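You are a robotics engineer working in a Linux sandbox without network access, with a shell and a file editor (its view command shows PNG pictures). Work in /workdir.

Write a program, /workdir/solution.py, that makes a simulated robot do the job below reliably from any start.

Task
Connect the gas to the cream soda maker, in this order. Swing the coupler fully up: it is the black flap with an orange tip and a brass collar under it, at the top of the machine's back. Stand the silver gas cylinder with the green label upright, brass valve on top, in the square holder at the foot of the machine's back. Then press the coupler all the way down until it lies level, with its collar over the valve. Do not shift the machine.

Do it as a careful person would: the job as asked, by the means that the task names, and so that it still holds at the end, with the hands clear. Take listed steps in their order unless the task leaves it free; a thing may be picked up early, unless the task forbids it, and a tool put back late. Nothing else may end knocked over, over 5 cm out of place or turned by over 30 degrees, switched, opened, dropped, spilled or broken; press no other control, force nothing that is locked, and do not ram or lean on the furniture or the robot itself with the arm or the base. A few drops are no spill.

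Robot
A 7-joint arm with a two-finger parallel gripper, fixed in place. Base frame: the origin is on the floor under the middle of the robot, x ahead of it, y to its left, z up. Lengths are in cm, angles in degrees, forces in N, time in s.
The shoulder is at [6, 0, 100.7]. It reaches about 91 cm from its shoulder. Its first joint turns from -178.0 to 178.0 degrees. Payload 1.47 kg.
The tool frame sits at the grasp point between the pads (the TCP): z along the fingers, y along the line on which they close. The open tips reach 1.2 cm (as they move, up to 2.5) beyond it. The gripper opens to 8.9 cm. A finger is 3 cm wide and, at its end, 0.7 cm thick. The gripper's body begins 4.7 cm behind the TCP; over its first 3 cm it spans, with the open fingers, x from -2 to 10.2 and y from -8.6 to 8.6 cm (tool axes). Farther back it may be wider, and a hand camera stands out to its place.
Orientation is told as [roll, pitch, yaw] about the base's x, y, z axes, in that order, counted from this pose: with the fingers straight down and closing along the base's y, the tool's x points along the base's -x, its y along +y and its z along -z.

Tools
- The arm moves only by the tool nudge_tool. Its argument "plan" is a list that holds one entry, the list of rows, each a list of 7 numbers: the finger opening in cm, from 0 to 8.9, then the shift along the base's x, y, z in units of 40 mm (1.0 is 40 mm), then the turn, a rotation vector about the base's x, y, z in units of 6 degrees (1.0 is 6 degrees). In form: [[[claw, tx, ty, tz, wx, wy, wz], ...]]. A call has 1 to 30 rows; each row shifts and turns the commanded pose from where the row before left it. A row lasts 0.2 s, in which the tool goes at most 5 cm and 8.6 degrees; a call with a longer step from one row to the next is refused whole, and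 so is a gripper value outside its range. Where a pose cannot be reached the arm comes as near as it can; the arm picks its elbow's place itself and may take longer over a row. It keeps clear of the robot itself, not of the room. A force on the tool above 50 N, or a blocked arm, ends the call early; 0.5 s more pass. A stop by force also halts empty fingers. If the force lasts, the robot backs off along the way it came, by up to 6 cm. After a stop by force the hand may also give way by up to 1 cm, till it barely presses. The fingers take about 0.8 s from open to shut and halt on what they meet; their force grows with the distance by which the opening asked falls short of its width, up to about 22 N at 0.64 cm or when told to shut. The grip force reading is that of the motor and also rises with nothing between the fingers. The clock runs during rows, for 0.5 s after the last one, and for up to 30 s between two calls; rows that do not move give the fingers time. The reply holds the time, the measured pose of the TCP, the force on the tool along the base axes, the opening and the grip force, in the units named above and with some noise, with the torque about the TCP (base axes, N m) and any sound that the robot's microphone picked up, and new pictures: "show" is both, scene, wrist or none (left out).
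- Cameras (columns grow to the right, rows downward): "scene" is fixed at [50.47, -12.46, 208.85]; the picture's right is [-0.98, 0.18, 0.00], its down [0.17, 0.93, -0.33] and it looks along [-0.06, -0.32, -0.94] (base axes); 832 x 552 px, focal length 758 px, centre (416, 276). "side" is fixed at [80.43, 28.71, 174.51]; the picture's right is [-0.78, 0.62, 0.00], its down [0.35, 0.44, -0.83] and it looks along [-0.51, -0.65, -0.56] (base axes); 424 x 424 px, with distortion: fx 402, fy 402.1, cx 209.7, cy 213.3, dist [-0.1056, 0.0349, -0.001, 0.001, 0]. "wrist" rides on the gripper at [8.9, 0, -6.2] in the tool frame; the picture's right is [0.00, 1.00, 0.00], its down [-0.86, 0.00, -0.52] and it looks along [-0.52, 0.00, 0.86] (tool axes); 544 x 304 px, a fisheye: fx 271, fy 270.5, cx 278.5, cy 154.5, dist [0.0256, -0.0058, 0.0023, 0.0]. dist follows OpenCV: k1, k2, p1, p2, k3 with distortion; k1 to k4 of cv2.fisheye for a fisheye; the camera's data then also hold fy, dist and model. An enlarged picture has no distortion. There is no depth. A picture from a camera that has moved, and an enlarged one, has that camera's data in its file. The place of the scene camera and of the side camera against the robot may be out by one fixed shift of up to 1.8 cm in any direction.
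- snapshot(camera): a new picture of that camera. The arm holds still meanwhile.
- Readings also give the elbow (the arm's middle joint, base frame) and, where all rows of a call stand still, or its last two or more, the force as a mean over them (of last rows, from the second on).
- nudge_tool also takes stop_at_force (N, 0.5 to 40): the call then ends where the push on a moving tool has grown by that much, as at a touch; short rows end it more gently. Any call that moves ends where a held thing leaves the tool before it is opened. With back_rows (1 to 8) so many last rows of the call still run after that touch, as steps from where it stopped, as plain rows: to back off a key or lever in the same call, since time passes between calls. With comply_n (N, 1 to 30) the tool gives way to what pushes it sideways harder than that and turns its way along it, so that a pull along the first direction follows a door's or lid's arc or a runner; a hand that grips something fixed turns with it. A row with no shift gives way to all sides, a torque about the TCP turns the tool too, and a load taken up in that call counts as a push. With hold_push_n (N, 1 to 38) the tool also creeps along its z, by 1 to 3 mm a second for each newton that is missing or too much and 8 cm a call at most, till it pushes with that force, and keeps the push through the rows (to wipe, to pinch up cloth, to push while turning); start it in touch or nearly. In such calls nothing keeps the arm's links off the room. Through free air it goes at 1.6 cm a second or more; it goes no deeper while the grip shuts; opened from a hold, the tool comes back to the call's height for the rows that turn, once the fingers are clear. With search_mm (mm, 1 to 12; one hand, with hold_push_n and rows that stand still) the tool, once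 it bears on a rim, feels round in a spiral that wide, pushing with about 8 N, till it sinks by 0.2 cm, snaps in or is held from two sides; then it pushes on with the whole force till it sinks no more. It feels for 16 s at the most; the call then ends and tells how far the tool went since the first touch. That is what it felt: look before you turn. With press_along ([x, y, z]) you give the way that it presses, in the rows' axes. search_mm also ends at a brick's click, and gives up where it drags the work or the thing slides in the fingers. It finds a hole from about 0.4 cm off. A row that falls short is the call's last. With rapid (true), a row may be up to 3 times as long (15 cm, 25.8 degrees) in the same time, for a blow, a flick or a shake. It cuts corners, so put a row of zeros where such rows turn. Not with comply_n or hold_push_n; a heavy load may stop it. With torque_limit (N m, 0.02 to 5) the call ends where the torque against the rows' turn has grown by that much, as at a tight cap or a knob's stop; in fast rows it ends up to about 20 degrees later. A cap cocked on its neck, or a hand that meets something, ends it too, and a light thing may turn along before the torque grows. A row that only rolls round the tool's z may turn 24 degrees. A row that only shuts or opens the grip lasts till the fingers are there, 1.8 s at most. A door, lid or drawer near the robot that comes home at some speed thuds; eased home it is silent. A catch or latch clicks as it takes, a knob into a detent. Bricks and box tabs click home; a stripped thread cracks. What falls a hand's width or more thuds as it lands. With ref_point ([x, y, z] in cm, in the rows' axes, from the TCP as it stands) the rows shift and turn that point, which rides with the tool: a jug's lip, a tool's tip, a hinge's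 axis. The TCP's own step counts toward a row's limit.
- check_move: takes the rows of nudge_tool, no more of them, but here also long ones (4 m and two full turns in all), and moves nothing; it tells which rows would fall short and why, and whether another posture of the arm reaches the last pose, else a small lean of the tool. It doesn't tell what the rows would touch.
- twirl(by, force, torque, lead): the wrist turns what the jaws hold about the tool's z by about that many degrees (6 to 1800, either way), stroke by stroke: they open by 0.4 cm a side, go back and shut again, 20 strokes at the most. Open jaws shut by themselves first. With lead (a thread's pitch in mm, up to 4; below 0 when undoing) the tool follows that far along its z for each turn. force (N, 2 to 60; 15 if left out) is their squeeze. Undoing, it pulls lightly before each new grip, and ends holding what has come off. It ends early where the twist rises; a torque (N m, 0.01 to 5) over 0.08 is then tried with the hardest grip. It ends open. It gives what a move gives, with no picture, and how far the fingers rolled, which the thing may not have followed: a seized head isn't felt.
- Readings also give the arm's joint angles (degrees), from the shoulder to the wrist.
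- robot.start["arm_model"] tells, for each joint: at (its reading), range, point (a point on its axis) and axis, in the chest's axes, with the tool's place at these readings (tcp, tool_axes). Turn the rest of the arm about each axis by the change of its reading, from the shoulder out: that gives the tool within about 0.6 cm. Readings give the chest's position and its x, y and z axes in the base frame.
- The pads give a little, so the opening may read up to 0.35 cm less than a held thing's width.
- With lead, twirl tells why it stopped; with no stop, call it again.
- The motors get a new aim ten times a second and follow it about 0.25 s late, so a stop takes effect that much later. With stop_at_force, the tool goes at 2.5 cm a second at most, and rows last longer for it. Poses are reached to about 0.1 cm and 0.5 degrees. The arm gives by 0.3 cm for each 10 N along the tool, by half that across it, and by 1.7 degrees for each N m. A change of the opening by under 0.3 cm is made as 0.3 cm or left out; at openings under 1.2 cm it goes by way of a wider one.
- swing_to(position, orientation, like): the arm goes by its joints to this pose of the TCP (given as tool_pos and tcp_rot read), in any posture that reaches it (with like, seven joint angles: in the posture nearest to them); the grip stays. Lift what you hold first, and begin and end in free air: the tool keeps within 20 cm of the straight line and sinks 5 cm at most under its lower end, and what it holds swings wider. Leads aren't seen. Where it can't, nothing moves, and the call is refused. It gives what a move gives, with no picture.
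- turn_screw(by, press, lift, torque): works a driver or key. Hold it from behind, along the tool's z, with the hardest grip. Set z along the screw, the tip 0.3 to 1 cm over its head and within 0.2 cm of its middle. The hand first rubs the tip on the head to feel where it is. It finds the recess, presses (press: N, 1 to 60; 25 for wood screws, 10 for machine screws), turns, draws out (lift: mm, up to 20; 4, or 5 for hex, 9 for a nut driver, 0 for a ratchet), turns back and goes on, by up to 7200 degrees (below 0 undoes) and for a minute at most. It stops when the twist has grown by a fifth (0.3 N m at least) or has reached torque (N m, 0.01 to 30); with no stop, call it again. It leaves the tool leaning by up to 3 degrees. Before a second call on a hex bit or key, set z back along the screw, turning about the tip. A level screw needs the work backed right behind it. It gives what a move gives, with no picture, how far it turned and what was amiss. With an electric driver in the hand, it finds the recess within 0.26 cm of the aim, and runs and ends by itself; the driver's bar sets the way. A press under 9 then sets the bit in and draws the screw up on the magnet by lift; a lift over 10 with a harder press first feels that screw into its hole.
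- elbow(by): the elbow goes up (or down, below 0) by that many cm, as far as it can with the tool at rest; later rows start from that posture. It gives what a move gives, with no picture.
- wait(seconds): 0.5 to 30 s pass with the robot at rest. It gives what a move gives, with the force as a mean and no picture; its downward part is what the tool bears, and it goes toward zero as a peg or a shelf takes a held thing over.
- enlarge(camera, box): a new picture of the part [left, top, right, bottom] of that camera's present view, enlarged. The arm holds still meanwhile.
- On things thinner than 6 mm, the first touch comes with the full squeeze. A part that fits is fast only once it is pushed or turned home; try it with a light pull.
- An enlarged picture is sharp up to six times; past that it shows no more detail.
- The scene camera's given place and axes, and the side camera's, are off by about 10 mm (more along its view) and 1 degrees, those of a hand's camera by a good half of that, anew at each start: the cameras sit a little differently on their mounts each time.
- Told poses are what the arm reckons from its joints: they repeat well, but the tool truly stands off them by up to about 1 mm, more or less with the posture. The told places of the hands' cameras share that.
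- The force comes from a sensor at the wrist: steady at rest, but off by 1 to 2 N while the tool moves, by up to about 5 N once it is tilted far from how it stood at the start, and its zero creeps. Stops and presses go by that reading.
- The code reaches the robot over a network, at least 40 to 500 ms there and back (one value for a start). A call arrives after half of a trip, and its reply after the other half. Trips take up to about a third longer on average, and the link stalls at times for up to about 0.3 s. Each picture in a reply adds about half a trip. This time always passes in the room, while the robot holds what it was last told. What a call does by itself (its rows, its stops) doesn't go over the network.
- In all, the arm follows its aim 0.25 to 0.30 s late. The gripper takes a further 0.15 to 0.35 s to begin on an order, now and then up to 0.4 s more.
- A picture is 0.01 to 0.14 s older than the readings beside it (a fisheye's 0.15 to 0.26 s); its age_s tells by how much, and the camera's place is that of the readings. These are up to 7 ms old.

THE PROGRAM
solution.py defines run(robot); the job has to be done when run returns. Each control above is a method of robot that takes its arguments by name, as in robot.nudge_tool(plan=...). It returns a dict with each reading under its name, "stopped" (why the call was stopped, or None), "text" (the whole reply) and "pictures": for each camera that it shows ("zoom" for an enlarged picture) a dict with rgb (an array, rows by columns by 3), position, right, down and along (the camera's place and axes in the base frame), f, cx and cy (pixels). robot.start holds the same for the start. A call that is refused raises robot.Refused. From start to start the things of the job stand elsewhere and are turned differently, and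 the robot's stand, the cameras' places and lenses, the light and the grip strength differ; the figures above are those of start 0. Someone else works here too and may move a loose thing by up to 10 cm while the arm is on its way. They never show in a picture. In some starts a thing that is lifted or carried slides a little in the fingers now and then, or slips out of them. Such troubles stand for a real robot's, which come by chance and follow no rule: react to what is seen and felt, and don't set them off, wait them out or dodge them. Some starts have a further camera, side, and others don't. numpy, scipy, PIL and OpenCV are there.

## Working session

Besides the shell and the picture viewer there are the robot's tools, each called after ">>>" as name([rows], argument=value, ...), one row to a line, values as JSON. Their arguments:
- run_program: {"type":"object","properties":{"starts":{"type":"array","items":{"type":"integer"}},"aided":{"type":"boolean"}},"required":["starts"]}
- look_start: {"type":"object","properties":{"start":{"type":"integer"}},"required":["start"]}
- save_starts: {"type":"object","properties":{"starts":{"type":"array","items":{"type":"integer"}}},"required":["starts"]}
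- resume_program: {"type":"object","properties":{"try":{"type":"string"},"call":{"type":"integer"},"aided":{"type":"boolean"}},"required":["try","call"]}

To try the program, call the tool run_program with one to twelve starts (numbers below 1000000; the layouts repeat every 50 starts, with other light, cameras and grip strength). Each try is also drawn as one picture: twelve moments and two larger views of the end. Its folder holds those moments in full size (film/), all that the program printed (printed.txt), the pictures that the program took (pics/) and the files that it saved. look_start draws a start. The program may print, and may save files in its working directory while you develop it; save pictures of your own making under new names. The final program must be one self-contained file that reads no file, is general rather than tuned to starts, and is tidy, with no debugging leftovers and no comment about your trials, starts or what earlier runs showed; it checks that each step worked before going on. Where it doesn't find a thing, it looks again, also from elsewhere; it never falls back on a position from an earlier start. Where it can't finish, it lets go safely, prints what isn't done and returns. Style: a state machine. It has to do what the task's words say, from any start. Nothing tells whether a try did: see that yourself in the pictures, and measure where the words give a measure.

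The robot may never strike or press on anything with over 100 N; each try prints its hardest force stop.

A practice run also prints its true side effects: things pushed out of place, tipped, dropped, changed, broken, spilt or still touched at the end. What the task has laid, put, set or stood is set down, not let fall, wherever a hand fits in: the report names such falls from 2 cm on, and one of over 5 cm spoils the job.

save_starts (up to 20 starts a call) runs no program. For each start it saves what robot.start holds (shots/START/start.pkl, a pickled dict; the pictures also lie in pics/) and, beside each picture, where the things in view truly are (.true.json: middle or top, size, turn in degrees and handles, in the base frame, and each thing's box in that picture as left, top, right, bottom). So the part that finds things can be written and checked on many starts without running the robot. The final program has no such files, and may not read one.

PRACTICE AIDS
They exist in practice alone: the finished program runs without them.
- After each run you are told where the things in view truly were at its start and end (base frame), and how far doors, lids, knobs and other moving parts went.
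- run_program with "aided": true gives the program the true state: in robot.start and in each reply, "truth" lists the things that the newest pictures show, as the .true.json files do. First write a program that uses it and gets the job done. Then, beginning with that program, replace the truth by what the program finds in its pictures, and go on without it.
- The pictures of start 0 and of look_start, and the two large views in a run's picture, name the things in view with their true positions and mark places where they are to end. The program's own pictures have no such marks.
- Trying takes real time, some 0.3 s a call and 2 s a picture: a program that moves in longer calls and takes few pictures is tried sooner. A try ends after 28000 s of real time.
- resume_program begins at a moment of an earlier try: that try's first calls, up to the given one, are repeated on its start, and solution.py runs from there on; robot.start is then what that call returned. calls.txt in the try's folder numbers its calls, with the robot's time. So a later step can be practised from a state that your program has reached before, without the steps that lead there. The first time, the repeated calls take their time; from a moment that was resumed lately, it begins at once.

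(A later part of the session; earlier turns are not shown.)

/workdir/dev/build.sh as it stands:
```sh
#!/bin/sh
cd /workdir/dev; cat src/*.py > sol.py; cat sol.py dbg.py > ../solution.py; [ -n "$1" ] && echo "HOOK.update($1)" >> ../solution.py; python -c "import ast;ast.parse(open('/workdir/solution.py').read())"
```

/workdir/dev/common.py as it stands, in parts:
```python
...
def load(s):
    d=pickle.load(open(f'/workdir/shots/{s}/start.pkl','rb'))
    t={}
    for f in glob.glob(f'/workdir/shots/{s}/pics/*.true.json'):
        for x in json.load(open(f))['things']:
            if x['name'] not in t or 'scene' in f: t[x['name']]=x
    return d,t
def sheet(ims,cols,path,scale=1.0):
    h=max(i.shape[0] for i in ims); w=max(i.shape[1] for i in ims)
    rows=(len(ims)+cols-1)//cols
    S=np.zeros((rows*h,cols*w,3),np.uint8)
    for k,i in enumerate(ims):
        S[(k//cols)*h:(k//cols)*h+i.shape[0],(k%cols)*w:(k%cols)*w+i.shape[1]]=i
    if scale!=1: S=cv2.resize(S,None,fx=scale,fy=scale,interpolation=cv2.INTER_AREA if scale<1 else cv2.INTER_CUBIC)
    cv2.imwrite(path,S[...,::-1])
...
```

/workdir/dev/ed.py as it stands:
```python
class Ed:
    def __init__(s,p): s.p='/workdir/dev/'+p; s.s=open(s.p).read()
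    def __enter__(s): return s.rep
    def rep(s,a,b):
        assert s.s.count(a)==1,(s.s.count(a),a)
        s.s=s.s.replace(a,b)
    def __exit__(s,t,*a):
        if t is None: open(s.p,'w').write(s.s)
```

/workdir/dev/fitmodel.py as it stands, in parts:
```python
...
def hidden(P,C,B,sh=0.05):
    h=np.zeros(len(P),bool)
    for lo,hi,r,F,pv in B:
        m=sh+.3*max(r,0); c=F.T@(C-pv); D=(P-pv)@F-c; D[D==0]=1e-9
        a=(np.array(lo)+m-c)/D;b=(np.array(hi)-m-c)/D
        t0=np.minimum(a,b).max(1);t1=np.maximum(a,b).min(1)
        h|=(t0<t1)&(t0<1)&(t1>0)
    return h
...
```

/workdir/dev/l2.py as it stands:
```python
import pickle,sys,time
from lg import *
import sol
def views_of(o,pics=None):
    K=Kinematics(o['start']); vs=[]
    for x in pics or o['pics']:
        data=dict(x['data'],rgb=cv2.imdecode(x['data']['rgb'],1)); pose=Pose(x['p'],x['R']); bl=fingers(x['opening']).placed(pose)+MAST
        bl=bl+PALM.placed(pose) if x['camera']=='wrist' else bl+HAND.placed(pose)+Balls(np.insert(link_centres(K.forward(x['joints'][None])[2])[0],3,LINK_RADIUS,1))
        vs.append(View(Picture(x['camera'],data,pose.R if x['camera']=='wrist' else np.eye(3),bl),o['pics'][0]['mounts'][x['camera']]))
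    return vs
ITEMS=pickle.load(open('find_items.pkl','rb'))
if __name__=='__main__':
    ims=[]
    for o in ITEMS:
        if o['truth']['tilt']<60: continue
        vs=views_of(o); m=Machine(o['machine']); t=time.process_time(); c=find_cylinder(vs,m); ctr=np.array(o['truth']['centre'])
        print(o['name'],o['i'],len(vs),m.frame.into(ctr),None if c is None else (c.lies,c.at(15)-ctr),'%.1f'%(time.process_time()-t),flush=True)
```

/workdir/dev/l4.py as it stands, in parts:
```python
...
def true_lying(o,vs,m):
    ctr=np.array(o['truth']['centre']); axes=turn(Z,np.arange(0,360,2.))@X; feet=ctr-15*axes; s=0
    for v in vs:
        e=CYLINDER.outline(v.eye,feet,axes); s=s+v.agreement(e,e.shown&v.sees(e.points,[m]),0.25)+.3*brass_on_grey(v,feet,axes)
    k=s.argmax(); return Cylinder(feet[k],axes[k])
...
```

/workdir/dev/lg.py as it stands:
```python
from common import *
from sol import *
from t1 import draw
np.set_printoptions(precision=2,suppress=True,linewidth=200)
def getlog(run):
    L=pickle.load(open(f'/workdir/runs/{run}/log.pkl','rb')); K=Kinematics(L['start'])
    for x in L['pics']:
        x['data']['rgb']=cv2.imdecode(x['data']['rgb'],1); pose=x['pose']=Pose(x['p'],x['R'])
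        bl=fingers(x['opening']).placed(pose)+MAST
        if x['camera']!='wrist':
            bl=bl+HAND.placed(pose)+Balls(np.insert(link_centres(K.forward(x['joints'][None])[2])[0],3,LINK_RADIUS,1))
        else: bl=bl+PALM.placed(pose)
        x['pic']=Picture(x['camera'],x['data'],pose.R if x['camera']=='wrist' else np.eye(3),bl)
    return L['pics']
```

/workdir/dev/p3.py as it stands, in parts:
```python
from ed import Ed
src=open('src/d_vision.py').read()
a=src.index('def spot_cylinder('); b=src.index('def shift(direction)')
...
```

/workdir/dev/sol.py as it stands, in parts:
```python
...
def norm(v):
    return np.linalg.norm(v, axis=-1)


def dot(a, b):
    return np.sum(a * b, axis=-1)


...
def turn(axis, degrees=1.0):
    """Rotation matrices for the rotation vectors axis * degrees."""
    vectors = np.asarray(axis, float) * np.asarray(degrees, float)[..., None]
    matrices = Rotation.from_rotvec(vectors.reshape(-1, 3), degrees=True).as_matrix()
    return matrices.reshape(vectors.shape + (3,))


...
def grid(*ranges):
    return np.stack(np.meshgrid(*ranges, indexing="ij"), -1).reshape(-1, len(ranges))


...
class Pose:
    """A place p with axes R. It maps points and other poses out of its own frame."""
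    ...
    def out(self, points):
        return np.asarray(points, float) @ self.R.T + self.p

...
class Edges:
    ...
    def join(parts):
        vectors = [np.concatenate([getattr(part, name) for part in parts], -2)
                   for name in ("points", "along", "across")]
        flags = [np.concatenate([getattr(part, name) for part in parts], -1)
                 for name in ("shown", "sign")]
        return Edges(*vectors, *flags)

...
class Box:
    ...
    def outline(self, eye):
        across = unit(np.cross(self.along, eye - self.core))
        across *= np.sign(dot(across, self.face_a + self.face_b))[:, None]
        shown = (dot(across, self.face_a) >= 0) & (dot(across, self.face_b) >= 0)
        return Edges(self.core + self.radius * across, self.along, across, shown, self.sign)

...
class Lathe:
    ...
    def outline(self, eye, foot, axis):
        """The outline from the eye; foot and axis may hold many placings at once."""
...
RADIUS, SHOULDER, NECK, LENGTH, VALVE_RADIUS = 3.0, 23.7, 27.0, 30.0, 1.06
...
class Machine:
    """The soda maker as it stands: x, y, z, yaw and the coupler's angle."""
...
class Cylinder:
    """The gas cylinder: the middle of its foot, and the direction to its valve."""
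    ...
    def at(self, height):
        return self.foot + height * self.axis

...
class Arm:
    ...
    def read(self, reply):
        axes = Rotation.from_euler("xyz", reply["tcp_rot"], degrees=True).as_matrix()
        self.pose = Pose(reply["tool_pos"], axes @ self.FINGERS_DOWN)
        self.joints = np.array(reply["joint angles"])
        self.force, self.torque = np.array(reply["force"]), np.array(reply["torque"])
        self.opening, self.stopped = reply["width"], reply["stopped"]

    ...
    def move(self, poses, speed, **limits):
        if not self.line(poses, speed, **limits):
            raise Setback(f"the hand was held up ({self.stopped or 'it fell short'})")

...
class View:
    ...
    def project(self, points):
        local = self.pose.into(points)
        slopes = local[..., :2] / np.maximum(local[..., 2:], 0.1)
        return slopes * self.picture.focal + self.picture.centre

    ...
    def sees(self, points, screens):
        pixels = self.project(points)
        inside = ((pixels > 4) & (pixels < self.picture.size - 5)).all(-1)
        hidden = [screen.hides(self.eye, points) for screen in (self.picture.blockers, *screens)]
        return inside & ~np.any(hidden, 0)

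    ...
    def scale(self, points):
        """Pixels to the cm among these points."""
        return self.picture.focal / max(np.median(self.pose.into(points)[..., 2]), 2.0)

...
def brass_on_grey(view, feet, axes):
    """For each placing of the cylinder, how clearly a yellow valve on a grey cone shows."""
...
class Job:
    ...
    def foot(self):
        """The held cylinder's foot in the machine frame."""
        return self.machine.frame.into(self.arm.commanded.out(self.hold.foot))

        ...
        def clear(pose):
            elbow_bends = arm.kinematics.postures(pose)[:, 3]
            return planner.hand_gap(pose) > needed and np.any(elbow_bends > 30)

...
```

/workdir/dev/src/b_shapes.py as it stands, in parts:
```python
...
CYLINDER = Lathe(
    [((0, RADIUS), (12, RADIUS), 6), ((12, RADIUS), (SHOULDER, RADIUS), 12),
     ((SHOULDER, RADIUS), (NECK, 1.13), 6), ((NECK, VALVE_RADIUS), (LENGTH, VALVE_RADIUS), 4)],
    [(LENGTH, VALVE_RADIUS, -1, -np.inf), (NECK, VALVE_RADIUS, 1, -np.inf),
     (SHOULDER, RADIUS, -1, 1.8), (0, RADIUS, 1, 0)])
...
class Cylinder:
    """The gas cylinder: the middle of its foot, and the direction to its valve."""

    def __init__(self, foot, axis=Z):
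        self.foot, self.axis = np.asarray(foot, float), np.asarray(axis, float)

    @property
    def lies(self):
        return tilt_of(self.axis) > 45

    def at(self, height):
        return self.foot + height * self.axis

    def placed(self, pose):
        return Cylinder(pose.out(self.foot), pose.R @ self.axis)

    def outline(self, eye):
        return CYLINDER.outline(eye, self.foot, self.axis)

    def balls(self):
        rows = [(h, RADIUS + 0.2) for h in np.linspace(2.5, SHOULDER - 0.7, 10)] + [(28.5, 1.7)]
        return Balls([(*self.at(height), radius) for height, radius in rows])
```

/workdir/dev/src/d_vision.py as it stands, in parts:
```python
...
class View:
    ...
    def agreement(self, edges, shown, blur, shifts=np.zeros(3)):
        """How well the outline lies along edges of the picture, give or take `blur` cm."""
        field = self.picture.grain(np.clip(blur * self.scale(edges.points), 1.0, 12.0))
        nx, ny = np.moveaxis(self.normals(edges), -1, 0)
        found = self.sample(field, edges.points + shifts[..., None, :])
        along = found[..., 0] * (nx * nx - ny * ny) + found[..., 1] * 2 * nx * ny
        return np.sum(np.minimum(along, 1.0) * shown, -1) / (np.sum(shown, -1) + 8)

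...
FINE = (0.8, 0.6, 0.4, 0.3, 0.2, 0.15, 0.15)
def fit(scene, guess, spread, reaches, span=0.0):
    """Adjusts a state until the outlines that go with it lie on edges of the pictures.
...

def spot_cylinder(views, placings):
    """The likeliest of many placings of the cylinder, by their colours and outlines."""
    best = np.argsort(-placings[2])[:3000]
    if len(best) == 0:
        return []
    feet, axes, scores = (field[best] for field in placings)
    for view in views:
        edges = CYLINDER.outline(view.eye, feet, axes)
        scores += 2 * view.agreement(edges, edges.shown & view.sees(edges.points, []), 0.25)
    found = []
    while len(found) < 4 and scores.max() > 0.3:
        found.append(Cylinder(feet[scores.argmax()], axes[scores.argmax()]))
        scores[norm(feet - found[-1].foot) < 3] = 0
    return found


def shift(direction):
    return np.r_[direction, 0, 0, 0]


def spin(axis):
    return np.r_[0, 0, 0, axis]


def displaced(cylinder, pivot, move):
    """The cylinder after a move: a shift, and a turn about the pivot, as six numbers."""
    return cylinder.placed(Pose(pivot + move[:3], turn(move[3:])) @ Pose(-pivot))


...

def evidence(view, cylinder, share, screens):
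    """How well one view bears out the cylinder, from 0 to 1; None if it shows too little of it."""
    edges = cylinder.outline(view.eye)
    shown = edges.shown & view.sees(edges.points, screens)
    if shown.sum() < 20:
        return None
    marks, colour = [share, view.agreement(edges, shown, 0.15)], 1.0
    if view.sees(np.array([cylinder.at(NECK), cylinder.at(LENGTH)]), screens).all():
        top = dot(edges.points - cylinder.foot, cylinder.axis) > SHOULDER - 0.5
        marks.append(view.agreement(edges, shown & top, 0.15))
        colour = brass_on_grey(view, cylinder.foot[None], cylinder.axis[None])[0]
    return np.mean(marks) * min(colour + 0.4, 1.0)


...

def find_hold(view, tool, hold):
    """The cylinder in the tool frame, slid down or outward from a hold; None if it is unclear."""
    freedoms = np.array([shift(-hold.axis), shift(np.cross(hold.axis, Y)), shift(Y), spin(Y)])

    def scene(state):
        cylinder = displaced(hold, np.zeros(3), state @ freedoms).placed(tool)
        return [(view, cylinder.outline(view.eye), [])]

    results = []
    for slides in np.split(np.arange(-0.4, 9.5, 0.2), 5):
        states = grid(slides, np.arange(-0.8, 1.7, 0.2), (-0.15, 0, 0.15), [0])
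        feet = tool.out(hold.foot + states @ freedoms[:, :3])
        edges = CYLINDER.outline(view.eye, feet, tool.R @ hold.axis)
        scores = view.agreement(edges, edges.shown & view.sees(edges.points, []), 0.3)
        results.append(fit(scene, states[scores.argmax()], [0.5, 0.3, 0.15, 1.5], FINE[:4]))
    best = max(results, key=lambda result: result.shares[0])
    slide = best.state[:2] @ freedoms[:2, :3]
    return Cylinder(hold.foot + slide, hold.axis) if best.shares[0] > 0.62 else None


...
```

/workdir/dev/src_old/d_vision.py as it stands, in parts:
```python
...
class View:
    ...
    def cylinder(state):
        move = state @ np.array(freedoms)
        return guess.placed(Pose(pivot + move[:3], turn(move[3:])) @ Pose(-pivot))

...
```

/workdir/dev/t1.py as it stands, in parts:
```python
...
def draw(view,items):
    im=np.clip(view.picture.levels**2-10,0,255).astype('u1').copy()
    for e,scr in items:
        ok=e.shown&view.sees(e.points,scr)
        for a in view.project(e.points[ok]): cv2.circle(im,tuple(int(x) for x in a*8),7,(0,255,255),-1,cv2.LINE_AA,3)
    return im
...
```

```bash
cd /workdir/dev; cat > l8.py <<'EOF'
import pickle,numpy as np,collections
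R=pickle.load(open('l7_0.pkl','rb'))+pickle.load(open('l7_1.pkl','rb'))
def old(ev):
    s=[x[1] for x in ev if x[1] is not None]; return (max(s)+np.mean(s))/2 if s else 0
def wm(ev):
    s=[x for x in ev if x[1] is not None]; return sum(x[1]*x[2] for x in s)/(sum(x[2] for x in s)+10) if s else 0
fmt=lambda r:' '.join(f'{c[:2]}:{"-" if e is None else round(e,2)}/{n}' for c,e,n in r['ev'])
G=collections.defaultdict(list)
for r in R: G[r['name'],r['i'],r['n']].append(r)
for key,rs in G.items():
    T=[r for r in rs if r['err']<1.5]; F=[r for r in rs if r['err']>=1.5]
    t=max(T,key=lambda r:old(r['ev']),default=None); f=max(F,key=lambda r:old(r['ev']),default=None)
    if rs[0]['lies'] or t is None or old(t['ev'])<.5 or old(f['ev'])>.38:
        print(key[0][4:],*key[1:],'L' if rs[0]['lies'] else 'S','| T',*((t['k'],'%.2f %.2f'%(old(t['ev']),wm(t['ev'])),fmt(t)) if t else '-'),'| F',*(('%.2f %.2f'%(old(f['ev']),wm(f['ev'])),'L' if f['kind'] else 'S','%.0f'%f['err'],fmt(f)) if f and old(f['ev'])>.33 else ''))
EOF
python l8.py
```

```text
start16 9 3 S | T 0 0.55 0.49 sc:0.58/72 wr:-/0 si:0.47/67 | F 0.51 0.25 L 27 sc:0.06/77 wr:-/0 si:0.65/42
start20 9 3 S | T 0 0.57 0.51 sc:0.59/72 wr:-/0 si:0.5/77 | F 0.64 0.43 L 94 sc:0.64/21 wr:-/0 si:-/1
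start20 9 2 S | T 0 0.61 0.53 sc:0.61/72 wr:-/0 | F 0.62 0.43 L 94 sc:0.62/22 wr:-/0
start10 9 2 S | T 0 0.64 0.56 sc:0.64/72 wr:-/0 | F 0.43 0.35 L 58 sc:0.43/44 wr:-/0
start11 23 3 L | T 0 0.62 0.55 sc:0.63/48 wr:-/10 si:0.6/43 | F 0.44 0.32 L 4 sc:0.28/75 wr:-/14 si:0.5/35
start11 23 2 L | T 0 0.63 0.52 sc:0.63/48 wr:-/10 | F 0.37 0.31 L 5 sc:0.37/48 wr:-/14
start11 29 3 L | T 0 0.55 0.50 sc:0.57/37 wr:0.55/30 si:0.51/76 | F 0.48 0.35 L 4 sc:0.55/43 wr:0.52/38 si:0.2/77
start11 29 2 L | T 0 0.58 0.49 sc:0.54/36 wr:0.59/30 | F 0.55 0.49 L 7 sc:0.55/47 wr:0.54/44
start11 38 3 L | T 0 0.61 0.54 sc:-/19 wr:0.64/70 si:0.52/75 | F 0.48 0.26 L 36 sc:0.14/53 wr:0.65/43 si:0.15/67
start11 38 2 L | T 1 0.66 0.57 sc:-/19 wr:0.66/70 | F 0.55 0.35 L 36 sc:0.14/53 wr:0.69/43
start11 48 3 L | T 0 0.58 0.52 sc:0.49/27 wr:0.62/70 si:0.5/69 | F 0.50 0.27 L 36 sc:0.15/62 wr:0.67/43 si:0.14/53
start11 48 2 L | T 0 0.62 0.56 sc:0.55/26 wr:0.64/70 | F 0.53 0.33 L 36 sc:0.15/62 wr:0.65/43
start12 23 3 L | T - | F 0.41 0.37 L 2 sc:0.33/21 wr:-/9 si:0.44/70
start12 23 2 L | T - | F 0.42 0.28 L 8 sc:0.42/20 wr:-/9
start12 31 2 S | T 0 0.61 0.54 sc:0.64/72 wr:0.52/58 | F 0.42 0.34 S 26 sc:-/0 wr:0.42/42
start15 29 3 L | T 1 0.48 0.42 sc:0.5/38 wr:0.45/67 si:0.42/68 | F
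start15 29 2 L | T 0 0.51 0.46 sc:0.5/38 wr:0.51/67 | F 0.35 0.30 S 38 sc:-/19 wr:0.35/70
start14 30 3 L | T 0 0.52 0.48 sc:0.52/77 wr:-/16 si:0.52/77 | F 0.35 0.16 L 5 sc:0.11/77 wr:0.47/23 si:0.14/77
start14 30 2 L | T 0 0.52 0.46 sc:0.52/77 wr:-/16 | F 0.36 0.32 L 33 sc:0.37/77 wr:0.31/45
start14 36 3 L | T 0 0.64 0.53 sc:0.58/36 wr:0.7/40 si:0.48/77 | F 0.46 0.33 L 4 sc:0.51/46 wr:0.52/48 si:0.14/77
start14 36 2 L | T 0 0.65 0.56 sc:0.58/36 wr:0.68/40 | F 0.54 0.47 L 3 sc:0.46/42 wr:0.57/47
start14 42 3 L | T 0 0.57 0.46 sc:0.61/32 wr:-/15 si:0.45/77 | F 0.46 0.28 L 5 sc:0.55/43 wr:0.41/22 si:0.13/77
start14 42 2 L | T 0 0.52 0.40 sc:0.52/32 wr:-/16 | F 0.50 0.43 L 5 sc:0.54/43 wr:0.41/22
start17 22 3 L | T 0 0.38 0.35 sc:0.4/70 wr:0.33/69 si:0.35/70 | F 0.43 0.24 L 3 sc:0.1/70 wr:0.57/48 si:0.18/70
start17 22 2 L | T 0 0.57 0.53 sc:0.56/70 wr:0.57/71 | F 0.54 0.39 S 57 sc:0.54/26 wr:-/0
start17 28 3 L | T 0 0.54 0.39 sc:0.63/32 wr:0.38/72 si:0.34/70 | F 0.43 0.23 L 5 sc:0.57/40 wr:0.14/73 si:0.16/70
start17 28 2 L | T 0 0.57 0.42 sc:0.63/31 wr:0.38/72 | F 0.46 0.27 L 5 sc:0.56/40 wr:0.14/73
start17 34 3 L | T 0 0.56 0.30 sc:0.67/21 wr:-/16 si:0.23/70 | F 0.47 0.29 L 5 sc:0.55/33 wr:0.44/23 si:0.16/70
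start17 34 2 L | T 0 0.64 0.47 sc:0.64/28 wr:-/16 | F 0.54 0.44 L 5 sc:0.58/33 wr:0.43/23
start68 15 3 S | T 0 0.64 0.55 sc:0.68/54 wr:-/0 si:0.52/51 | F 0.42 0.31 L 106 sc:-/0 wr:-/0 si:0.42/31
start73 15 3 S | T 0 0.63 0.58 sc:0.63/66 wr:-/0 si:0.62/70 | F 0.41 0.32 L 94 sc:-/0 wr:-/0 si:0.41/38
start13 15 3 S | T 0 0.53 0.48 sc:0.49/46 wr:-/0 si:0.54/77 | F 0.52 0.40 L 51 sc:-/0 wr:-/0 si:0.52/33
start52 9 2 S | T 0 0.63 0.55 sc:0.63/72 wr:-/0 | F 0.43 0.28 L 82 sc:0.43/20 wr:-/0
start57 9 3 S | T 0 0.61 0.56 sc:0.62/72 wr:-/0 si:0.58/77 | F 0.41 0.19 L 61 sc:0.51/26 wr:-/0 si:0.08/59
start57 9 2 S | T 0 0.60 0.53 sc:0.6/72 wr:-/0 | F 0.52 0.38 L 59 sc:0.52/26 wr:-/0
start104 22 2 L | T - | F 0.50 0.23 S 54 sc:0.04/55 wr:0.65/30
start1 35 3 L | T 1 0.57 0.50 sc:0.45/65 wr:-/0 si:0.61/77 | F 0.43 0.29 L 34 sc:0.51/38 wr:-/0 si:0.2/66
start1 35 2 L | T 2 0.45 0.39 sc:0.45/66 wr:-/0 | F 0.59 0.46 L 36 sc:0.59/35 wr:-/0
start0 15 3 S | T 0 0.62 0.55 sc:0.64/62 wr:-/0 si:0.54/77 | F 0.39 0.36 S 2 sc:0.36/64 wr:-/0 si:0.4/73
start5 15 2 S | T 0 0.60 0.53 sc:0.6/68 wr:-/0 | F 0.39 0.26 L 72 sc:0.39/20 wr:-/0
start8 15 3 S | T 0 0.50 0.42 sc:0.6/72 wr:-/0 si:0.2/42 | F
start11 15 3 S | T 0 0.69 0.64 sc:0.66/72 wr:-/0 si:0.7/71 | F 0.43 0.37 L 58 sc:-/12 wr:-/0 si:0.43/54
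start11 15 2 S | T 0 0.68 0.60 sc:0.68/72 wr:-/0 | F 0.40 0.30 L 45 sc:0.4/32 wr:-/0
start11 26 3 L | T 0 0.51 0.46 sc:-/4 wr:-/14 si:0.51/76 | F
start11 26 2 L | T - | F
start11 33 3 L | T 1 0.62 0.54 sc:-/15 wr:0.65/70 si:0.51/76 | F 0.49 0.28 L 36 sc:0.13/46 wr:0.66/44 si:0.17/70
start11 33 2 L | T 1 0.65 0.57 sc:-/15 wr:0.65/71 | F 0.58 0.38 L 36 sc:0.13/46 wr:0.73/44
start11 43 3 L | T 0 0.61 0.54 sc:-/18 wr:0.64/70 si:0.53/75 | F 0.47 0.26 L 36 sc:0.13/52 wr:0.62/43 si:0.17/66
start11 43 2 L | T 1 0.64 0.56 sc:-/19 wr:0.64/70 | F 0.55 0.36 L 36 sc:0.18/52 wr:0.68/43
start12 26 3 L | T - | F 0.49 0.39 L 2 sc:0.51/21 wr:-/11 si:0.41/70
start12 26 2 L | T 0 0.60 0.41 sc:0.6/21 wr:-/10 | F 0.39 0.33 L 38 sc:0.42/52 wr:0.3/36
start14 33 3 L | T 0 0.55 0.49 sc:0.57/45 wr:0.5/77 si:0.49/77 | F 0.37 0.25 L 3 sc:0.45/52 wr:0.16/77 si:0.25/77
start14 33 2 L | T 0 0.48 0.43 sc:0.49/45 wr:0.45/77 | F 0.38 0.26 L 3 sc:0.45/51 wr:0.17/77
start14 39 3 L | T 0 0.51 0.47 sc:0.51/77 wr:-/19 si:0.5/77 | F 0.42 0.20 L 5 sc:0.12/77 wr:0.56/31 si:0.15/77
start14 39 2 L | T - | F 0.56 0.49 L 2 sc:0.56/77 wr:-/19
start17 25 3 L | T 0 0.39 0.35 sc:0.4/77 wr:0.41/77 si:0.26/70 | F
start17 25 2 L | T 0 0.56 0.52 sc:0.56/77 wr:0.54/77 | F
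start17 31 3 L | T 0 0.38 0.33 sc:0.41/77 wr:-/11 si:0.28/70 | F
start17 31 2 L | T - | F
start22 9 3 S | T 0 0.60 0.54 sc:0.62/72 wr:-/0 si:0.54/58 | F 0.41 0.32 L 84 sc:-/0 wr:-/0 si:0.41/37
start64 9 2 S | T 0 0.61 0.54 sc:0.61/72 wr:-/0 | F 0.45 0.32 L 57 sc:0.45/26 wr:-/0
start67 9 3 S | T 0 0.56 0.50 sc:0.58/72 wr:-/0 si:0.49/62 | F 0.42 0.36 L 91 sc:-/0 wr:-/0 si:0.42/59
start67 9 2 S | T 0 0.59 0.51 sc:0.59/72 wr:-/0 | F 0.43 0.32 L 46 sc:0.43/30 wr:-/18
start75 9 3 S | T 0 0.60 0.53 sc:0.63/72 wr:-/0 si:0.49/39 | F 0.52 0.40 L 54 sc:-/0 wr:-/0 si:0.52/32
start75 9 2 S | T 0 0.64 0.56 sc:0.64/72 wr:-/0 | F 0.42 0.27 S 33 sc:0.5/33 wr:0.18/56
start19 9 3 S | T 0 0.59 0.53 sc:0.61/72 wr:-/0 si:0.52/77 | F 0.38 0.32 L 37 sc:0.38/57 wr:-/13 si:-/5
start3 9 3 S | T 0 0.65 0.57 sc:0.65/72 wr:-/0 si:-/15 | F 0.56 0.38 L 86 sc:0.56/22 wr:-/0 si:-/0
start3 9 2 S | T 0 0.65 0.57 sc:0.65/72 wr:-/0 | F 0.63 0.42 L 78 sc:0.63/20 wr:-/0
start50 15 2 S | T 0 0.62 0.56 sc:0.66/72 wr:0.49/29 | F 0.67 0.45 L 92 sc:0.67/20 wr:-/0
start55 15 3 S | T 0 0.58 0.51 sc:0.55/72 wr:-/0 si:0.6/31 | F 0.63 0.43 L 111 sc:0.63/21 wr:-/0 si:-/0
start55 15 2 S | T 0 0.56 0.49 sc:0.56/72 wr:-/0 | F 0.63 0.43 L 111 sc:0.63/21 wr:-/0
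start76 15 2 S | T 0 0.62 0.55 sc:0.62/72 wr:-/0 | F 0.43 0.30 L 54 sc:0.43/24 wr:-/0
start78 15 3 S | T 0 0.61 0.56 sc:0.57/40 wr:-/18 si:0.63/77 | F 0.43 0.34 L 64 sc:-/3 wr:-/0 si:0.43/35
start100 22 2 L | T - | F 0.51 0.23 L 36 sc:0.16/77 wr:0.63/20
start104 24 2 L | T 2 0.48 0.42 sc:0.48/70 wr:-/5 | F 0.44 0.39 L 33 sc:0.44/77 wr:-/8
```

```bash
cd /workdir/dev; cat > l9.py <<'EOF'
from l2 import *
import collections
R=pickle.load(open('l7_0.pkl','rb'))+pickle.load(open('l7_1.pkl','rb'))
G=collections.defaultdict(list)
for r in R: G[r['name'],r['i']].append(r)
for o in ITEMS:
    rs=G.get((o['name'],o['i']))
    if not rs: continue
    vs=views_of(o); m=Machine(o['machine'])
    for r in rs:
        c=Cylinder(*r['cyl']); sub=[v for v in vs if v.picture.camera in [e[0] for e in r['ev']]]
        r['brass']=[float(brass_on_grey(v,c.foot[None],c.axis[None])[0]*v.sees(np.array([c.at(NECK-2),c.at(LENGTH)]),[m]).all()) for v in sub]
pickle.dump(R,open('l9.pkl','wb'))
EOF
python l9.py; cat > l8.py <<'EOF'
import pickle,numpy as np,collections
R=pickle.load(open('l9.pkl','rb'))
def wm(r):
    s=[x for x in r['ev'] if x[1] is not None]; return sum(x[1]*x[2] for x in s)/(sum(x[2] for x in s)+10) if s and max(r['brass'])>.5 else 0
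fmt=lambda r:' '.join(f'{c[:2]}:{"-" if e is None else round(e,2)}/{n}/{b:.1f}' for (c,e,n),b in zip(r['ev'],r['brass']))
G=collections.defaultdict(list)
for r in R: G[r['name'],r['i'],r['n']].append(r)
for key,rs in G.items():
    T=[r for r in rs if r['err']<2.6]; F=[r for r in rs if r['err']>=2.6]
    t=max(T,key=wm,default=None); f=max(F,key=wm,default=None)
    if t is None or wm(t)<.42 or wm(f)>.25:
        print(key[0][4:],*key[1:],'L' if rs[0]['lies'] else 'S','| T',*((t['k'],'%.2f'%wm(t),fmt(t)) if t else '-'),'| F',*(('%.2f'%wm(f),'L' if f['kind'] else 'S',f['rel'].round(),fmt(f)) if f and wm(f)>.25 else ''))
EOF
python l8.py
```

```text
start11 23 3 L | T 0 0.00 sc:0.63/48/0.0 wr:-/10/0.0 si:0.6/43/0.0 | F 0.32 L [-22.  12.   4.] sc:0.28/75/0.6 wr:-/14/0.0 si:0.5/35/0.0
start11 23 2 L | T 0 0.00 sc:0.63/48/0.0 wr:-/10/0.0 | F
start11 29 2 L | T 0 0.00 sc:0.54/36/0.0 wr:0.59/30/0.0 | F
start12 23 3 L | T 0 0.37 sc:0.33/21/0.0 wr:-/9/0.0 si:0.44/70/1.0 | F
start12 23 2 L | T - | F
start15 29 2 L | T 0 0.46 sc:0.5/38/0.9 wr:0.51/67/1.0 | F 0.30 S [-20.   2.  15.] sc:-/19/0.0 wr:0.35/70/0.7
start14 30 3 L | T 0 0.48 sc:0.52/77/1.0 wr:-/16/0.0 si:0.52/77/0.6 | F 0.26 L [-25.  -2.   3.] sc:0.31/77/1.0 wr:0.29/44/1.0 si:0.21/70/0.1
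start14 30 2 L | T 0 0.46 sc:0.52/77/1.0 wr:-/16/0.0 | F 0.32 L [-25.  -1.   2.] sc:0.37/77/0.9 wr:0.31/45/0.9
start14 36 3 L | T 0 0.00 sc:0.58/36/0.0 wr:0.7/40/0.0 si:0.48/77/0.5 | F 0.28 L [-23.  -1.   4.] sc:0.31/66/1.0 wr:0.34/67/1.0 si:0.25/70/0.2
start14 36 2 L | T 0 0.00 sc:0.58/36/0.0 wr:0.68/40/0.0 | F 0.30 L [-23.  -1.   3.] sc:0.31/66/0.5 wr:0.34/65/1.0
start14 42 3 L | T 0 0.00 sc:0.61/32/0.0 wr:-/15/0.0 si:0.45/77/0.5 | F 0.27 L [-23.  -2.   3.] sc:0.26/64/0.5 wr:0.16/49/0.1 si:0.39/70/0.4
start14 42 2 L | T 0 0.00 sc:0.52/32/0.0 wr:-/16/0.0 | F 0.35 L [-25.  -1.   3.] sc:0.4/63/0.8 wr:0.37/47/1.0
start17 22 3 L | T 0 0.35 sc:0.4/70/1.0 wr:0.33/69/0.9 si:0.35/70/0.4 | F 0.32 L [-29. -10.   3.] sc:0.34/70/1.0 wr:0.37/70/0.0 si:0.29/70/0.6
start17 22 2 L | T 0 0.53 sc:0.56/70/1.0 wr:0.57/71/0.9 | F 0.32 L [-29. -10.   3.] sc:0.33/77/1.0 wr:0.36/69/0.0
start17 28 3 L | T 0 0.39 sc:0.63/32/0.0 wr:0.38/72/1.0 si:0.34/70/0.3 | F
start17 28 2 L | T 0 0.42 sc:0.63/31/0.0 wr:0.38/72/1.0 | F
start17 34 3 L | T 0 0.00 sc:0.67/21/0.0 wr:-/16/0.0 si:0.23/70/0.1 | F
start17 34 2 L | T 0 0.00 sc:0.64/28/0.0 wr:-/16/0.0 | F
start13 15 2 S | T 0 0.41 sc:0.51/45/1.0 wr:-/0/0.0 | F
start6 15 3 S | T 0 0.60 sc:0.69/72/1.0 wr:-/0/0.0 si:0.6/62/1.0 | F 0.27 S [-64.  36.  15.] sc:0.41/40/0.0 wr:-/0/0.0 si:0.24/77/1.0
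start6 15 2 S | T 0 0.59 sc:0.68/72/1.0 wr:-/0/0.0 | F 0.26 S [-60.  29.  15.] sc:0.31/58/1.0 wr:-/0/0.0
start57 9 3 S | T 0 0.56 sc:0.62/72/1.0 wr:-/0/0.0 si:0.58/77/1.0 | F 0.28 L [-41.  12.   3.] sc:0.46/37/0.0 wr:-/0/0.0 si:0.21/55/1.0
start77 9 2 S | T 0 0.42 sc:0.54/36/1.0 wr:-/0/0.0 | F
start104 22 2 L | T - | F
start1 35 2 L | T 2 0.39 sc:0.45/66/1.0 wr:-/0/0.0 | F
start8 15 3 S | T 0 0.42 sc:0.6/72/1.0 wr:-/0/0.0 si:0.2/42/0.0 | F
start8 15 2 S | T 0 0.52 sc:0.59/72/1.0 wr:-/0/0.0 | F 0.26 L [-46.  38.   3.] sc:0.31/55/1.0 wr:-/0/0.0
start11 15 2 S | T 0 0.60 sc:0.68/72/1.0 wr:-/0/0.0 | F 0.26 S [-4. -1. 15.] sc:0.33/35/0.9 wr:-/0/0.0
start11 26 2 L | T - | F
start11 33 2 L | T 1 0.57 sc:-/15/0.0 wr:0.65/71/1.0 | F 0.35 L [-24.  15.   3.] sc:-/17/0.0 wr:0.4/70/1.0
start12 26 3 L | T 0 0.39 sc:0.51/21/0.0 wr:-/11/0.0 si:0.41/70/1.0 | F
start12 26 2 L | T 0 0.00 sc:0.6/21/0.0 wr:-/10/0.0 | F
start14 33 3 L | T 0 0.49 sc:0.57/45/0.0 wr:0.5/77/1.0 si:0.49/77/0.5 | F 0.26 L [-24.  -2.   3.] sc:0.28/68/1.0 wr:0.3/77/1.0 si:0.23/70/0.2
start14 33 2 L | T 0 0.43 sc:0.49/45/0.0 wr:0.45/77/1.0 | F 0.27 L [-25.  -2.   3.] sc:0.35/67/1.0 wr:0.24/77/1.0
start14 39 3 L | T 0 0.47 sc:0.51/77/1.0 wr:-/19/0.0 si:0.5/77/0.5 | F 0.27 L [-23.  -2.   3.] sc:0.2/77/0.8 wr:0.27/58/0.6 si:0.38/70/0.4
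start14 39 2 L | T 0 0.49 sc:0.56/77/1.0 wr:-/19/0.0 | F 0.34 L [-25.  -2.   2.] sc:0.38/77/1.0 wr:0.34/55/0.6
start17 25 3 L | T 0 0.35 sc:0.4/77/1.0 wr:0.41/77/1.0 si:0.26/70/0.2 | F
start17 31 3 L | T 0 0.33 sc:0.41/77/1.0 wr:-/11/0.0 si:0.28/70/0.2 | F
start17 31 2 L | T 0 0.00 sc:0.16/70/0.1 wr:-/9/0.0 | F
start100 22 2 L | T 0 0.34 sc:0.29/77/0.6 wr:0.46/57/1.0 | F
start104 24 2 L | T 2 0.42 sc:0.48/70/1.0 wr:-/5/0.0 | F 0.39 L [-12.  19.   3.] sc:0.44/77/0.7 wr:-/8/0.0
```

```bash
cd /workdir/dev; cat > p4.py <<'EOF'
src=open('src/d_vision.py').read()
a=src.index('def evidence('); b=src.index('def find_hold(')
new='''def brass_shows(view, cylinder, screens):
    """How clearly the brass valve shows where it should, from 0 to 1; None if it is hidden."""
    if not view.sees(np.array([cylinder.at(NECK - 2), cylinder.at(LENGTH)]), screens).all():
        return None
    return brass_on_grey(view, cylinder.foot[None], cylinder.axis[None])[0]


def evidence(views, cylinder, shares, screens):
    """How well the views bear out the cylinder, from 0 to 1; each counts by how much it shows."""
    total, count = 0.0, 10
    for view, share in zip(views, shares):
        edges = cylinder.outline(view.eye)
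        shown = edges.shown & view.sees(edges.points, screens)
        marks = [share, view.agreement(edges, shown, 0.15)]
        brass = brass_shows(view, cylinder, screens)
        if brass is not None:
            top = dot(edges.points - cylinder.foot, cylinder.axis) > SHOULDER - 0.5
            marks = np.array([*marks, view.agreement(edges, shown & top, 0.15)])
            marks *= min(brass + 0.4, 1.0)
        total, count = total + np.mean(marks) * shown.sum(), count + shown.sum()
    return total / count


def fit_cylinder(views, machine, guess):
    """The cylinder near a guess, resting as the guess does, and the evidence for it."""
    freedoms = [shift(2 * X), shift(2 * Y)]
    if guess.lies:
        freedoms += [spin(8 * Z), shift(0.7 * Z), spin(3 * np.cross(Z, guess.axis))]

    def placed(state):
        return displaced(guess, guess.at(20), state @ freedoms)

    def scene(state):
        return [(view, placed(state).outline(view.eye), [machine]) for view in views]

    result = fit(scene, np.zeros(len(freedoms)), np.ones(len(freedoms)), FINE, span=1.0)
    found = placed(result.state)
    return found, evidence(views, found, result.shares, [machine])


def find_cylinder(views, machine):
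    """The cylinder with its valve in sight, standing or lying near the machine, or None."""
    best, most = None, 0.39
    for placings in (standing_placings, lying_placings):
        for guess in spot_cylinder(views, placings(views, machine)):
            found, weight = fit_cylinder(views, machine, guess)
            brass = max(brass_shows(view, found, [machine]) or 0 for view in views)
            if weight > most and brass > 0.5:
                best, most = found, weight
    return best


'''
open('src/d_vision.py','w').write(src[:a]+new+src[b:])
EOF
python p4.py; sh build.sh; cat > l7.py <<'EOF'
from l2 import *
from l4 import true_lying
part=int(sys.argv[1])
_f=sol.fit_cylinder; ev=[]
def f(vs,m,g):
    r=_f(vs,m,g); ev.append((r[1]*(max(brass_shows(v,r[0],[m]) or 0 for v in vs)>.5),r[0])); return r
sol.fit_cylinder=f
sel=[o for k,o in enumerate(ITEMS) if o['truth']['tilt']>60 and not(o['name']=='017_start1' and o['i']>35) or (o['truth']['tilt']<3 and o['truth']['centre'][2]<106 and k%3==1)]
for o in sel[part::2]:
    vs=views_of(o); m=Machine(o['machine']); lies=o['truth']['tilt']>60
    c=true_lying(o,vs,m) if lies else Cylinder(np.array(o['truth']['centre'])-15*Z)
    err=lambda f:float(max(norm(f.foot-c.foot),norm(f.at(30)-c.at(30))))
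    for sub in (vs,[v for v in vs if v.picture.camera!='side'])[:len(vs)-1]:
        ev.clear(); t=time.process_time(); r=find_cylinder(sub,m)
        T=max([w for w,f in ev if err(f)<2.5],default=0); F=max([(w,err(f)) for w,f in ev if err(f)>=2.5],default=(0,0))
        if r is None or err(r)>1.3 or T<.43 or F[0]>.33: print(o['name'][4:],o['i'],len(sub),'L' if lies else 'S',None if r is None else round(err(r),1),'T %.2f F %.2f %.0f'%(T,*F),'%.1fs'%(time.process_time()-t),flush=True)
EOF
(OMP_NUM_THREADS=1 python l7.py 0 & OMP_NUM_THREADS=1 python l7.py 1; wait)
```

```text
start1 35 3 L 1.4 T 0.50 F 0.11 29 3.5s
start1 35 2 L 0.3 T 0.40 F 0.23 37 2.3s
start11 23 3 L None T 0.00 F 0.23 37 3.5s
start11 23 2 L None T 0.00 F 0.22 36 2.7s
start11 26 3 L 0.4 T 0.42 F 0.00 97 3.5s
start11 29 3 L 2.5 T 0.50 F 0.00 91 3.5s
start11 26 2 L None T 0.00 F 0.00 66 2.7s
start11 29 2 L None T 0.00 F 0.15 42 2.7s
start11 33 2 L 0.4 T 0.56 F 0.36 3 2.6s
start11 48 3 L 2.1 T 0.42 F 0.00 103 3.3s
start11 48 2 L 2.6 T 0.00 F 0.41 3 2.5s
start12 23 3 L None T 0.00 F 0.37 3 3.4s
start12 26 3 L None T 0.37 F 0.12 34 3.3s
start12 23 2 L None T 0.00 F 0.26 35 2.7s
start12 26 2 L None T 0.00 F 0.00 63 2.7s
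start15 29 3 L 0.8 T 0.42 F 0.17 38 3.8s
start15 15 2 S None T 0.00 F 0.08 43 2.5s
start14 30 3 L 1.8 T 0.44 F 0.27 33 3.7s
start14 15 2 S 0.1 T 0.42 F 0.05 59 2.5s
start14 30 2 L 1.6 T 0.42 F 0.33 33 2.8s
start14 33 3 L 1.7 T 0.43 F 0.28 34 3.7s
start14 36 3 L None T 0.00 F 0.10 36 3.7s
start14 33 2 L 1.3 T 0.43 F 0.33 33 3.0s
start14 36 2 L None T 0.00 F 0.21 32 2.5s
start14 39 3 L 1.7 T 0.45 F 0.25 35 3.9s
start14 42 3 L None T 0.00 F 0.05 57 3.4s
start14 39 2 L 1.5 T 0.42 F 0.32 33 3.0s
start14 42 2 L None T 0.00 F 0.35 33 2.7s
start17 22 2 L 0.1 T 0.54 F 0.34 4 2.6s
start17 28 2 L None T 0.00 F 0.17 50 2.5s
start17 31 2 L 0.9 T 0.41 F 0.14 70 2.9s
start17 34 2 L None T 0.00 F 0.00 61 2.6s
start22 15 2 S None T 0.00 F 0.15 47 2.4s
start67 15 2 S None T 0.00 F 0.09 50 2.6s
start52 15 2 S None T 0.00 F 0.20 31 2.4s
start57 15 2 S None T 0.00 F 0.00 83 2.4s
start77 15 2 S None T 0.38 F 0.18 28 2.5s
start79 15 2 S None T 0.00 F 0.00 70 2.1s
start100 22 2 L 0.4 T 0.40 F 0.00 48 2.8s
start108 11 2 S None T 0.00 F 0.09 44 2.4s
start104 22 2 L None T 0.00 F 0.12 40 2.6s
```

```bash
cd /workdir/dev; cat > p5.py <<'EOF'
from ed import Ed
with Ed('src/b_shapes.py') as rep:
    rep('''"""The gas cylinder: the middle of its foot, and the direction to its valve."""''','''"""The gas cylinder, or rows of them: the middle of its foot and the direction to its valve."""''')
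    rep("return Cylinder(pose.out(self.foot), pose.R @ self.axis)","return Cylinder(pose.out(self.foot), self.axis @ pose.R.T)")
with Ed('src/d_vision.py') as rep:
    rep('''def spot_cylinder(views, placings):''','''def outline_scores(views, cylinders, blur):
    """How well each of many placings of the cylinder lies along edges of the pictures."""
    outlines = (cylinders.outline(view.eye) for view in views)
    return sum(view.agreement(edges, edges.shown & view.sees(edges.points, []), blur)
               for view, edges in zip(views, outlines))


def spot_cylinder(views, placings):''')
    rep('''    for view in views:
        edges = CYLINDER.outline(view.eye, feet, axes)
        scores += 2 * view.agreement(edges, edges.shown & view.sees(edges.points, []), 0.25)
    found = []
''','''    scores, found = scores + 2 * outline_scores(views, Cylinder(feet, axes), 0.25), []
''')
    rep('''def displaced(cylinder, pivot, move):
    """The cylinder after a move: a shift, and a turn about the pivot, as six numbers."""
    return cylinder.placed(Pose(pivot + move[:3], turn(move[3:])) @ Pose(-pivot))
''','''def displaced(cylinder, pivot, moves):
    """The cylinder after a move, or after each of many: a shift, and a turn about the pivot."""
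    turns = turn(moves[..., 3:])
    return Cylinder(pivot + moves[..., :3] + turns @ (cylinder.foot - pivot), turns @ cylinder.axis)
''')
    rep('''    freedoms = [shift(2 * X), shift(2 * Y)]
    if guess.lies:
        freedoms += [spin(8 * Z), shift(0.7 * Z), spin(3 * np.cross(Z, guess.axis))]

    def placed(state):
        return displaced(guess, guess.at(20), state @ freedoms)

    def scene(state):
        return [(view, placed(state).outline(view.eye), [machine]) for view in views]

    result = fit(scene, np.zeros(len(freedoms)), np.ones(len(freedoms)), FINE, span=1.0)
''','''    near, across = np.linspace(-1, 1, 11), np.cross(Z, guess.axis)
    freedoms, spread, trials = [shift(X), shift(Y)], [2, 2], grid(near, near)
    if guess.lies:
        freedoms = [shift(guess.axis), shift(across), spin(Z), shift(Z), spin(across)]
        spread = [2, 2, 8, 0.7, 3]
        trials = grid(np.linspace(-3, 3, 21), near, np.linspace(-3, 3, 5), [0], [0])

    def placed(state):
        return displaced(guess, guess.at(20), state @ freedoms)

    def scene(state):
        return [(view, placed(state).outline(view.eye), [machine]) for view in views]

    result = fit(scene, trials[outline_scores(views, placed(trials), 0.15).argmax()], spread, FINE)
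''')
    rep('''    def scene(state):
        cylinder = displaced(hold, np.zeros(3), state @ freedoms).placed(tool)
        return [(view, cylinder.outline(view.eye), [])]
''','''    def placed(state):
        return displaced(hold, np.zeros(3), state @ freedoms).placed(tool)

    def scene(state):
        return [(view, placed(state).outline(view.eye), [])]
''')
    rep('''        feet = tool.out(hold.foot + states @ freedoms[:, :3])
        edges = CYLINDER.outline(view.eye, feet, tool.R @ hold.axis)
        scores = view.agreement(edges, edges.shown & view.sees(edges.points, []), 0.3)
''','''        scores = outline_scores([view], placed(states), 0.3)
''')
EOF
python p5.py; sh build.sh; (OMP_NUM_THREADS=1 python l7.py 0 & OMP_NUM_THREADS=1 python l7.py 1; wait) | grep -v '15 2 S None'
```

```text
start1 35 3 L 1.3 T 0.51 F 0.15 30 4.0s
start1 35 2 L None T 0.39 F 0.24 30 2.8s
start11 23 3 L None T 0.00 F 0.21 36 4.2s
start11 23 2 L None T 0.00 F 0.22 36 2.9s
start11 26 3 L 0.4 T 0.41 F 0.00 96 3.9s
start11 26 2 L None T 0.00 F 0.09 53 3.2s
start11 29 2 L None T 0.00 F 0.00 65 3.0s
start11 33 2 L 0.4 T 0.56 F 0.37 3 3.0s
start12 23 3 L 5.1 T 0.00 F 0.42 5 4.1s
start12 23 2 L None T 0.00 F 0.00 55 3.0s
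start12 26 2 L None T 0.00 F 0.11 53 3.0s
start14 30 3 L 1.7 T 0.44 F 0.00 63 4.3s
start14 15 2 S 0.1 T 0.42 F 0.08 49 3.0s
start14 30 2 L 1.6 T 0.42 F 0.33 33 3.2s
start14 33 3 L 1.7 T 0.44 F 0.27 33 4.5s
start14 36 3 L 2.1 T 0.41 F 0.29 35 4.2s
start14 36 2 L None T 0.00 F 0.27 35 2.8s
start14 33 2 L 1.2 T 0.48 F 0.34 33 3.1s
start14 42 3 L None T 0.00 F 0.26 33 4.0s
start14 42 2 L None T 0.00 F 0.34 33 2.9s
start14 39 2 L 1.6 T 0.42 F 0.33 33 3.2s
start17 34 2 L None T 0.00 F 0.11 51 2.8s
start22 15 3 S 0.2 T 0.43 F 0.11 47 3.6s
start100 22 2 L 0.4 T 0.40 F 0.00 48 2.8s
start104 24 2 L 0.7 T 0.42 F 0.37 33 2.8s
start108 11 2 S None T 0.00 F 0.09 44 2.6s
start104 22 2 L None T 0.00 F 0.08 105 2.8s
```

```bash
cd /workdir/dev; cat > l6.py <<'EOF'
from l2 import *
from l4 import true_lying
ims=[]
for o in ITEMS:
    if (o['name'],o['i']) in (('022_start14',30),('022_start14',33)):
        vs=views_of(o); m=Machine(o['machine']); c=true_lying(o,vs,m); f=find_cylinder(vs,m)
        d=np.arange(-3,3.1,.5); print([ (v.picture.camera,outline_scores([v],Cylinder(c.foot+d[:,None]*c.axis,np.tile(c.axis,(13,1))),.15)) for v in vs], (f.foot-c.foot)@c.axis, f.foot-c.foot,f.axis,c.axis)
        for cyl in (c,f):
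          for v in vs:
            ctr=c.at(15); u=v.project(ctr); s=v.scale(ctr[None])*19; im=draw(v,[])
            M=np.array([[200/s,0,200-u[0]*200/s],[0,200/s,200-u[1]*200/s]]); im=cv2.warpAffine(im,M,(400,400),flags=cv2.INTER_CUBIC)
            e=cyl.outline(v.eye)
            for p in v.project(e.points[e.shown&v.sees(e.points,[m])]): cv2.circle(im,tuple(int(a) for a in M@[*p,1]),1,(0,255,255),-1)
            ims.append(im)
sheet(ims[:6]+ims[9:],3,'a.png')
EOF
OMP_NUM_THREADS=1 python l6.py
```

```text
[('scene', array([0.19, 0.3 , 0.22, 0.2 , 0.22, 0.23, 0.35, 0.3 , 0.18, 0.13, 0.12, 0.12, 0.16])), ('wrist', array([0.24, 0.22, 0.16, 0.12, 0.19, 0.14, 0.24, 0.2 , 0.29, 0.28, 0.29, 0.24, 0.25])), ('side', array([0.28, 0.27, 0.29, 0.32, 0.38, 0.44, 0.47, 0.48, 0.37, 0.3 , 0.26, 0.24, 0.24]))] 0.27145076919808164 [-0.61  0.79 -1.42] [-0.91 -0.4   0.05] [-0.93 -0.37  0.  ]
[('scene', array([0.28, 0.29, 0.32, 0.28, 0.3 , 0.28, 0.35, 0.3 , 0.22, 0.22, 0.21, 0.2 , 0.18])), ('wrist', array([0.2 , 0.32, 0.25, 0.24, 0.26, 0.27, 0.37, 0.33, 0.21, 0.15, 0.12, 0.12, 0.16])), ('side', array([0.28, 0.27, 0.28, 0.31, 0.38, 0.43, 0.46, 0.47, 0.36, 0.3 , 0.26, 0.23, 0.24]))] 0.26419406763581854 [-0.6   0.79 -1.39] [-0.91 -0.41  0.05] [-0.93 -0.37  0.  ]
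```

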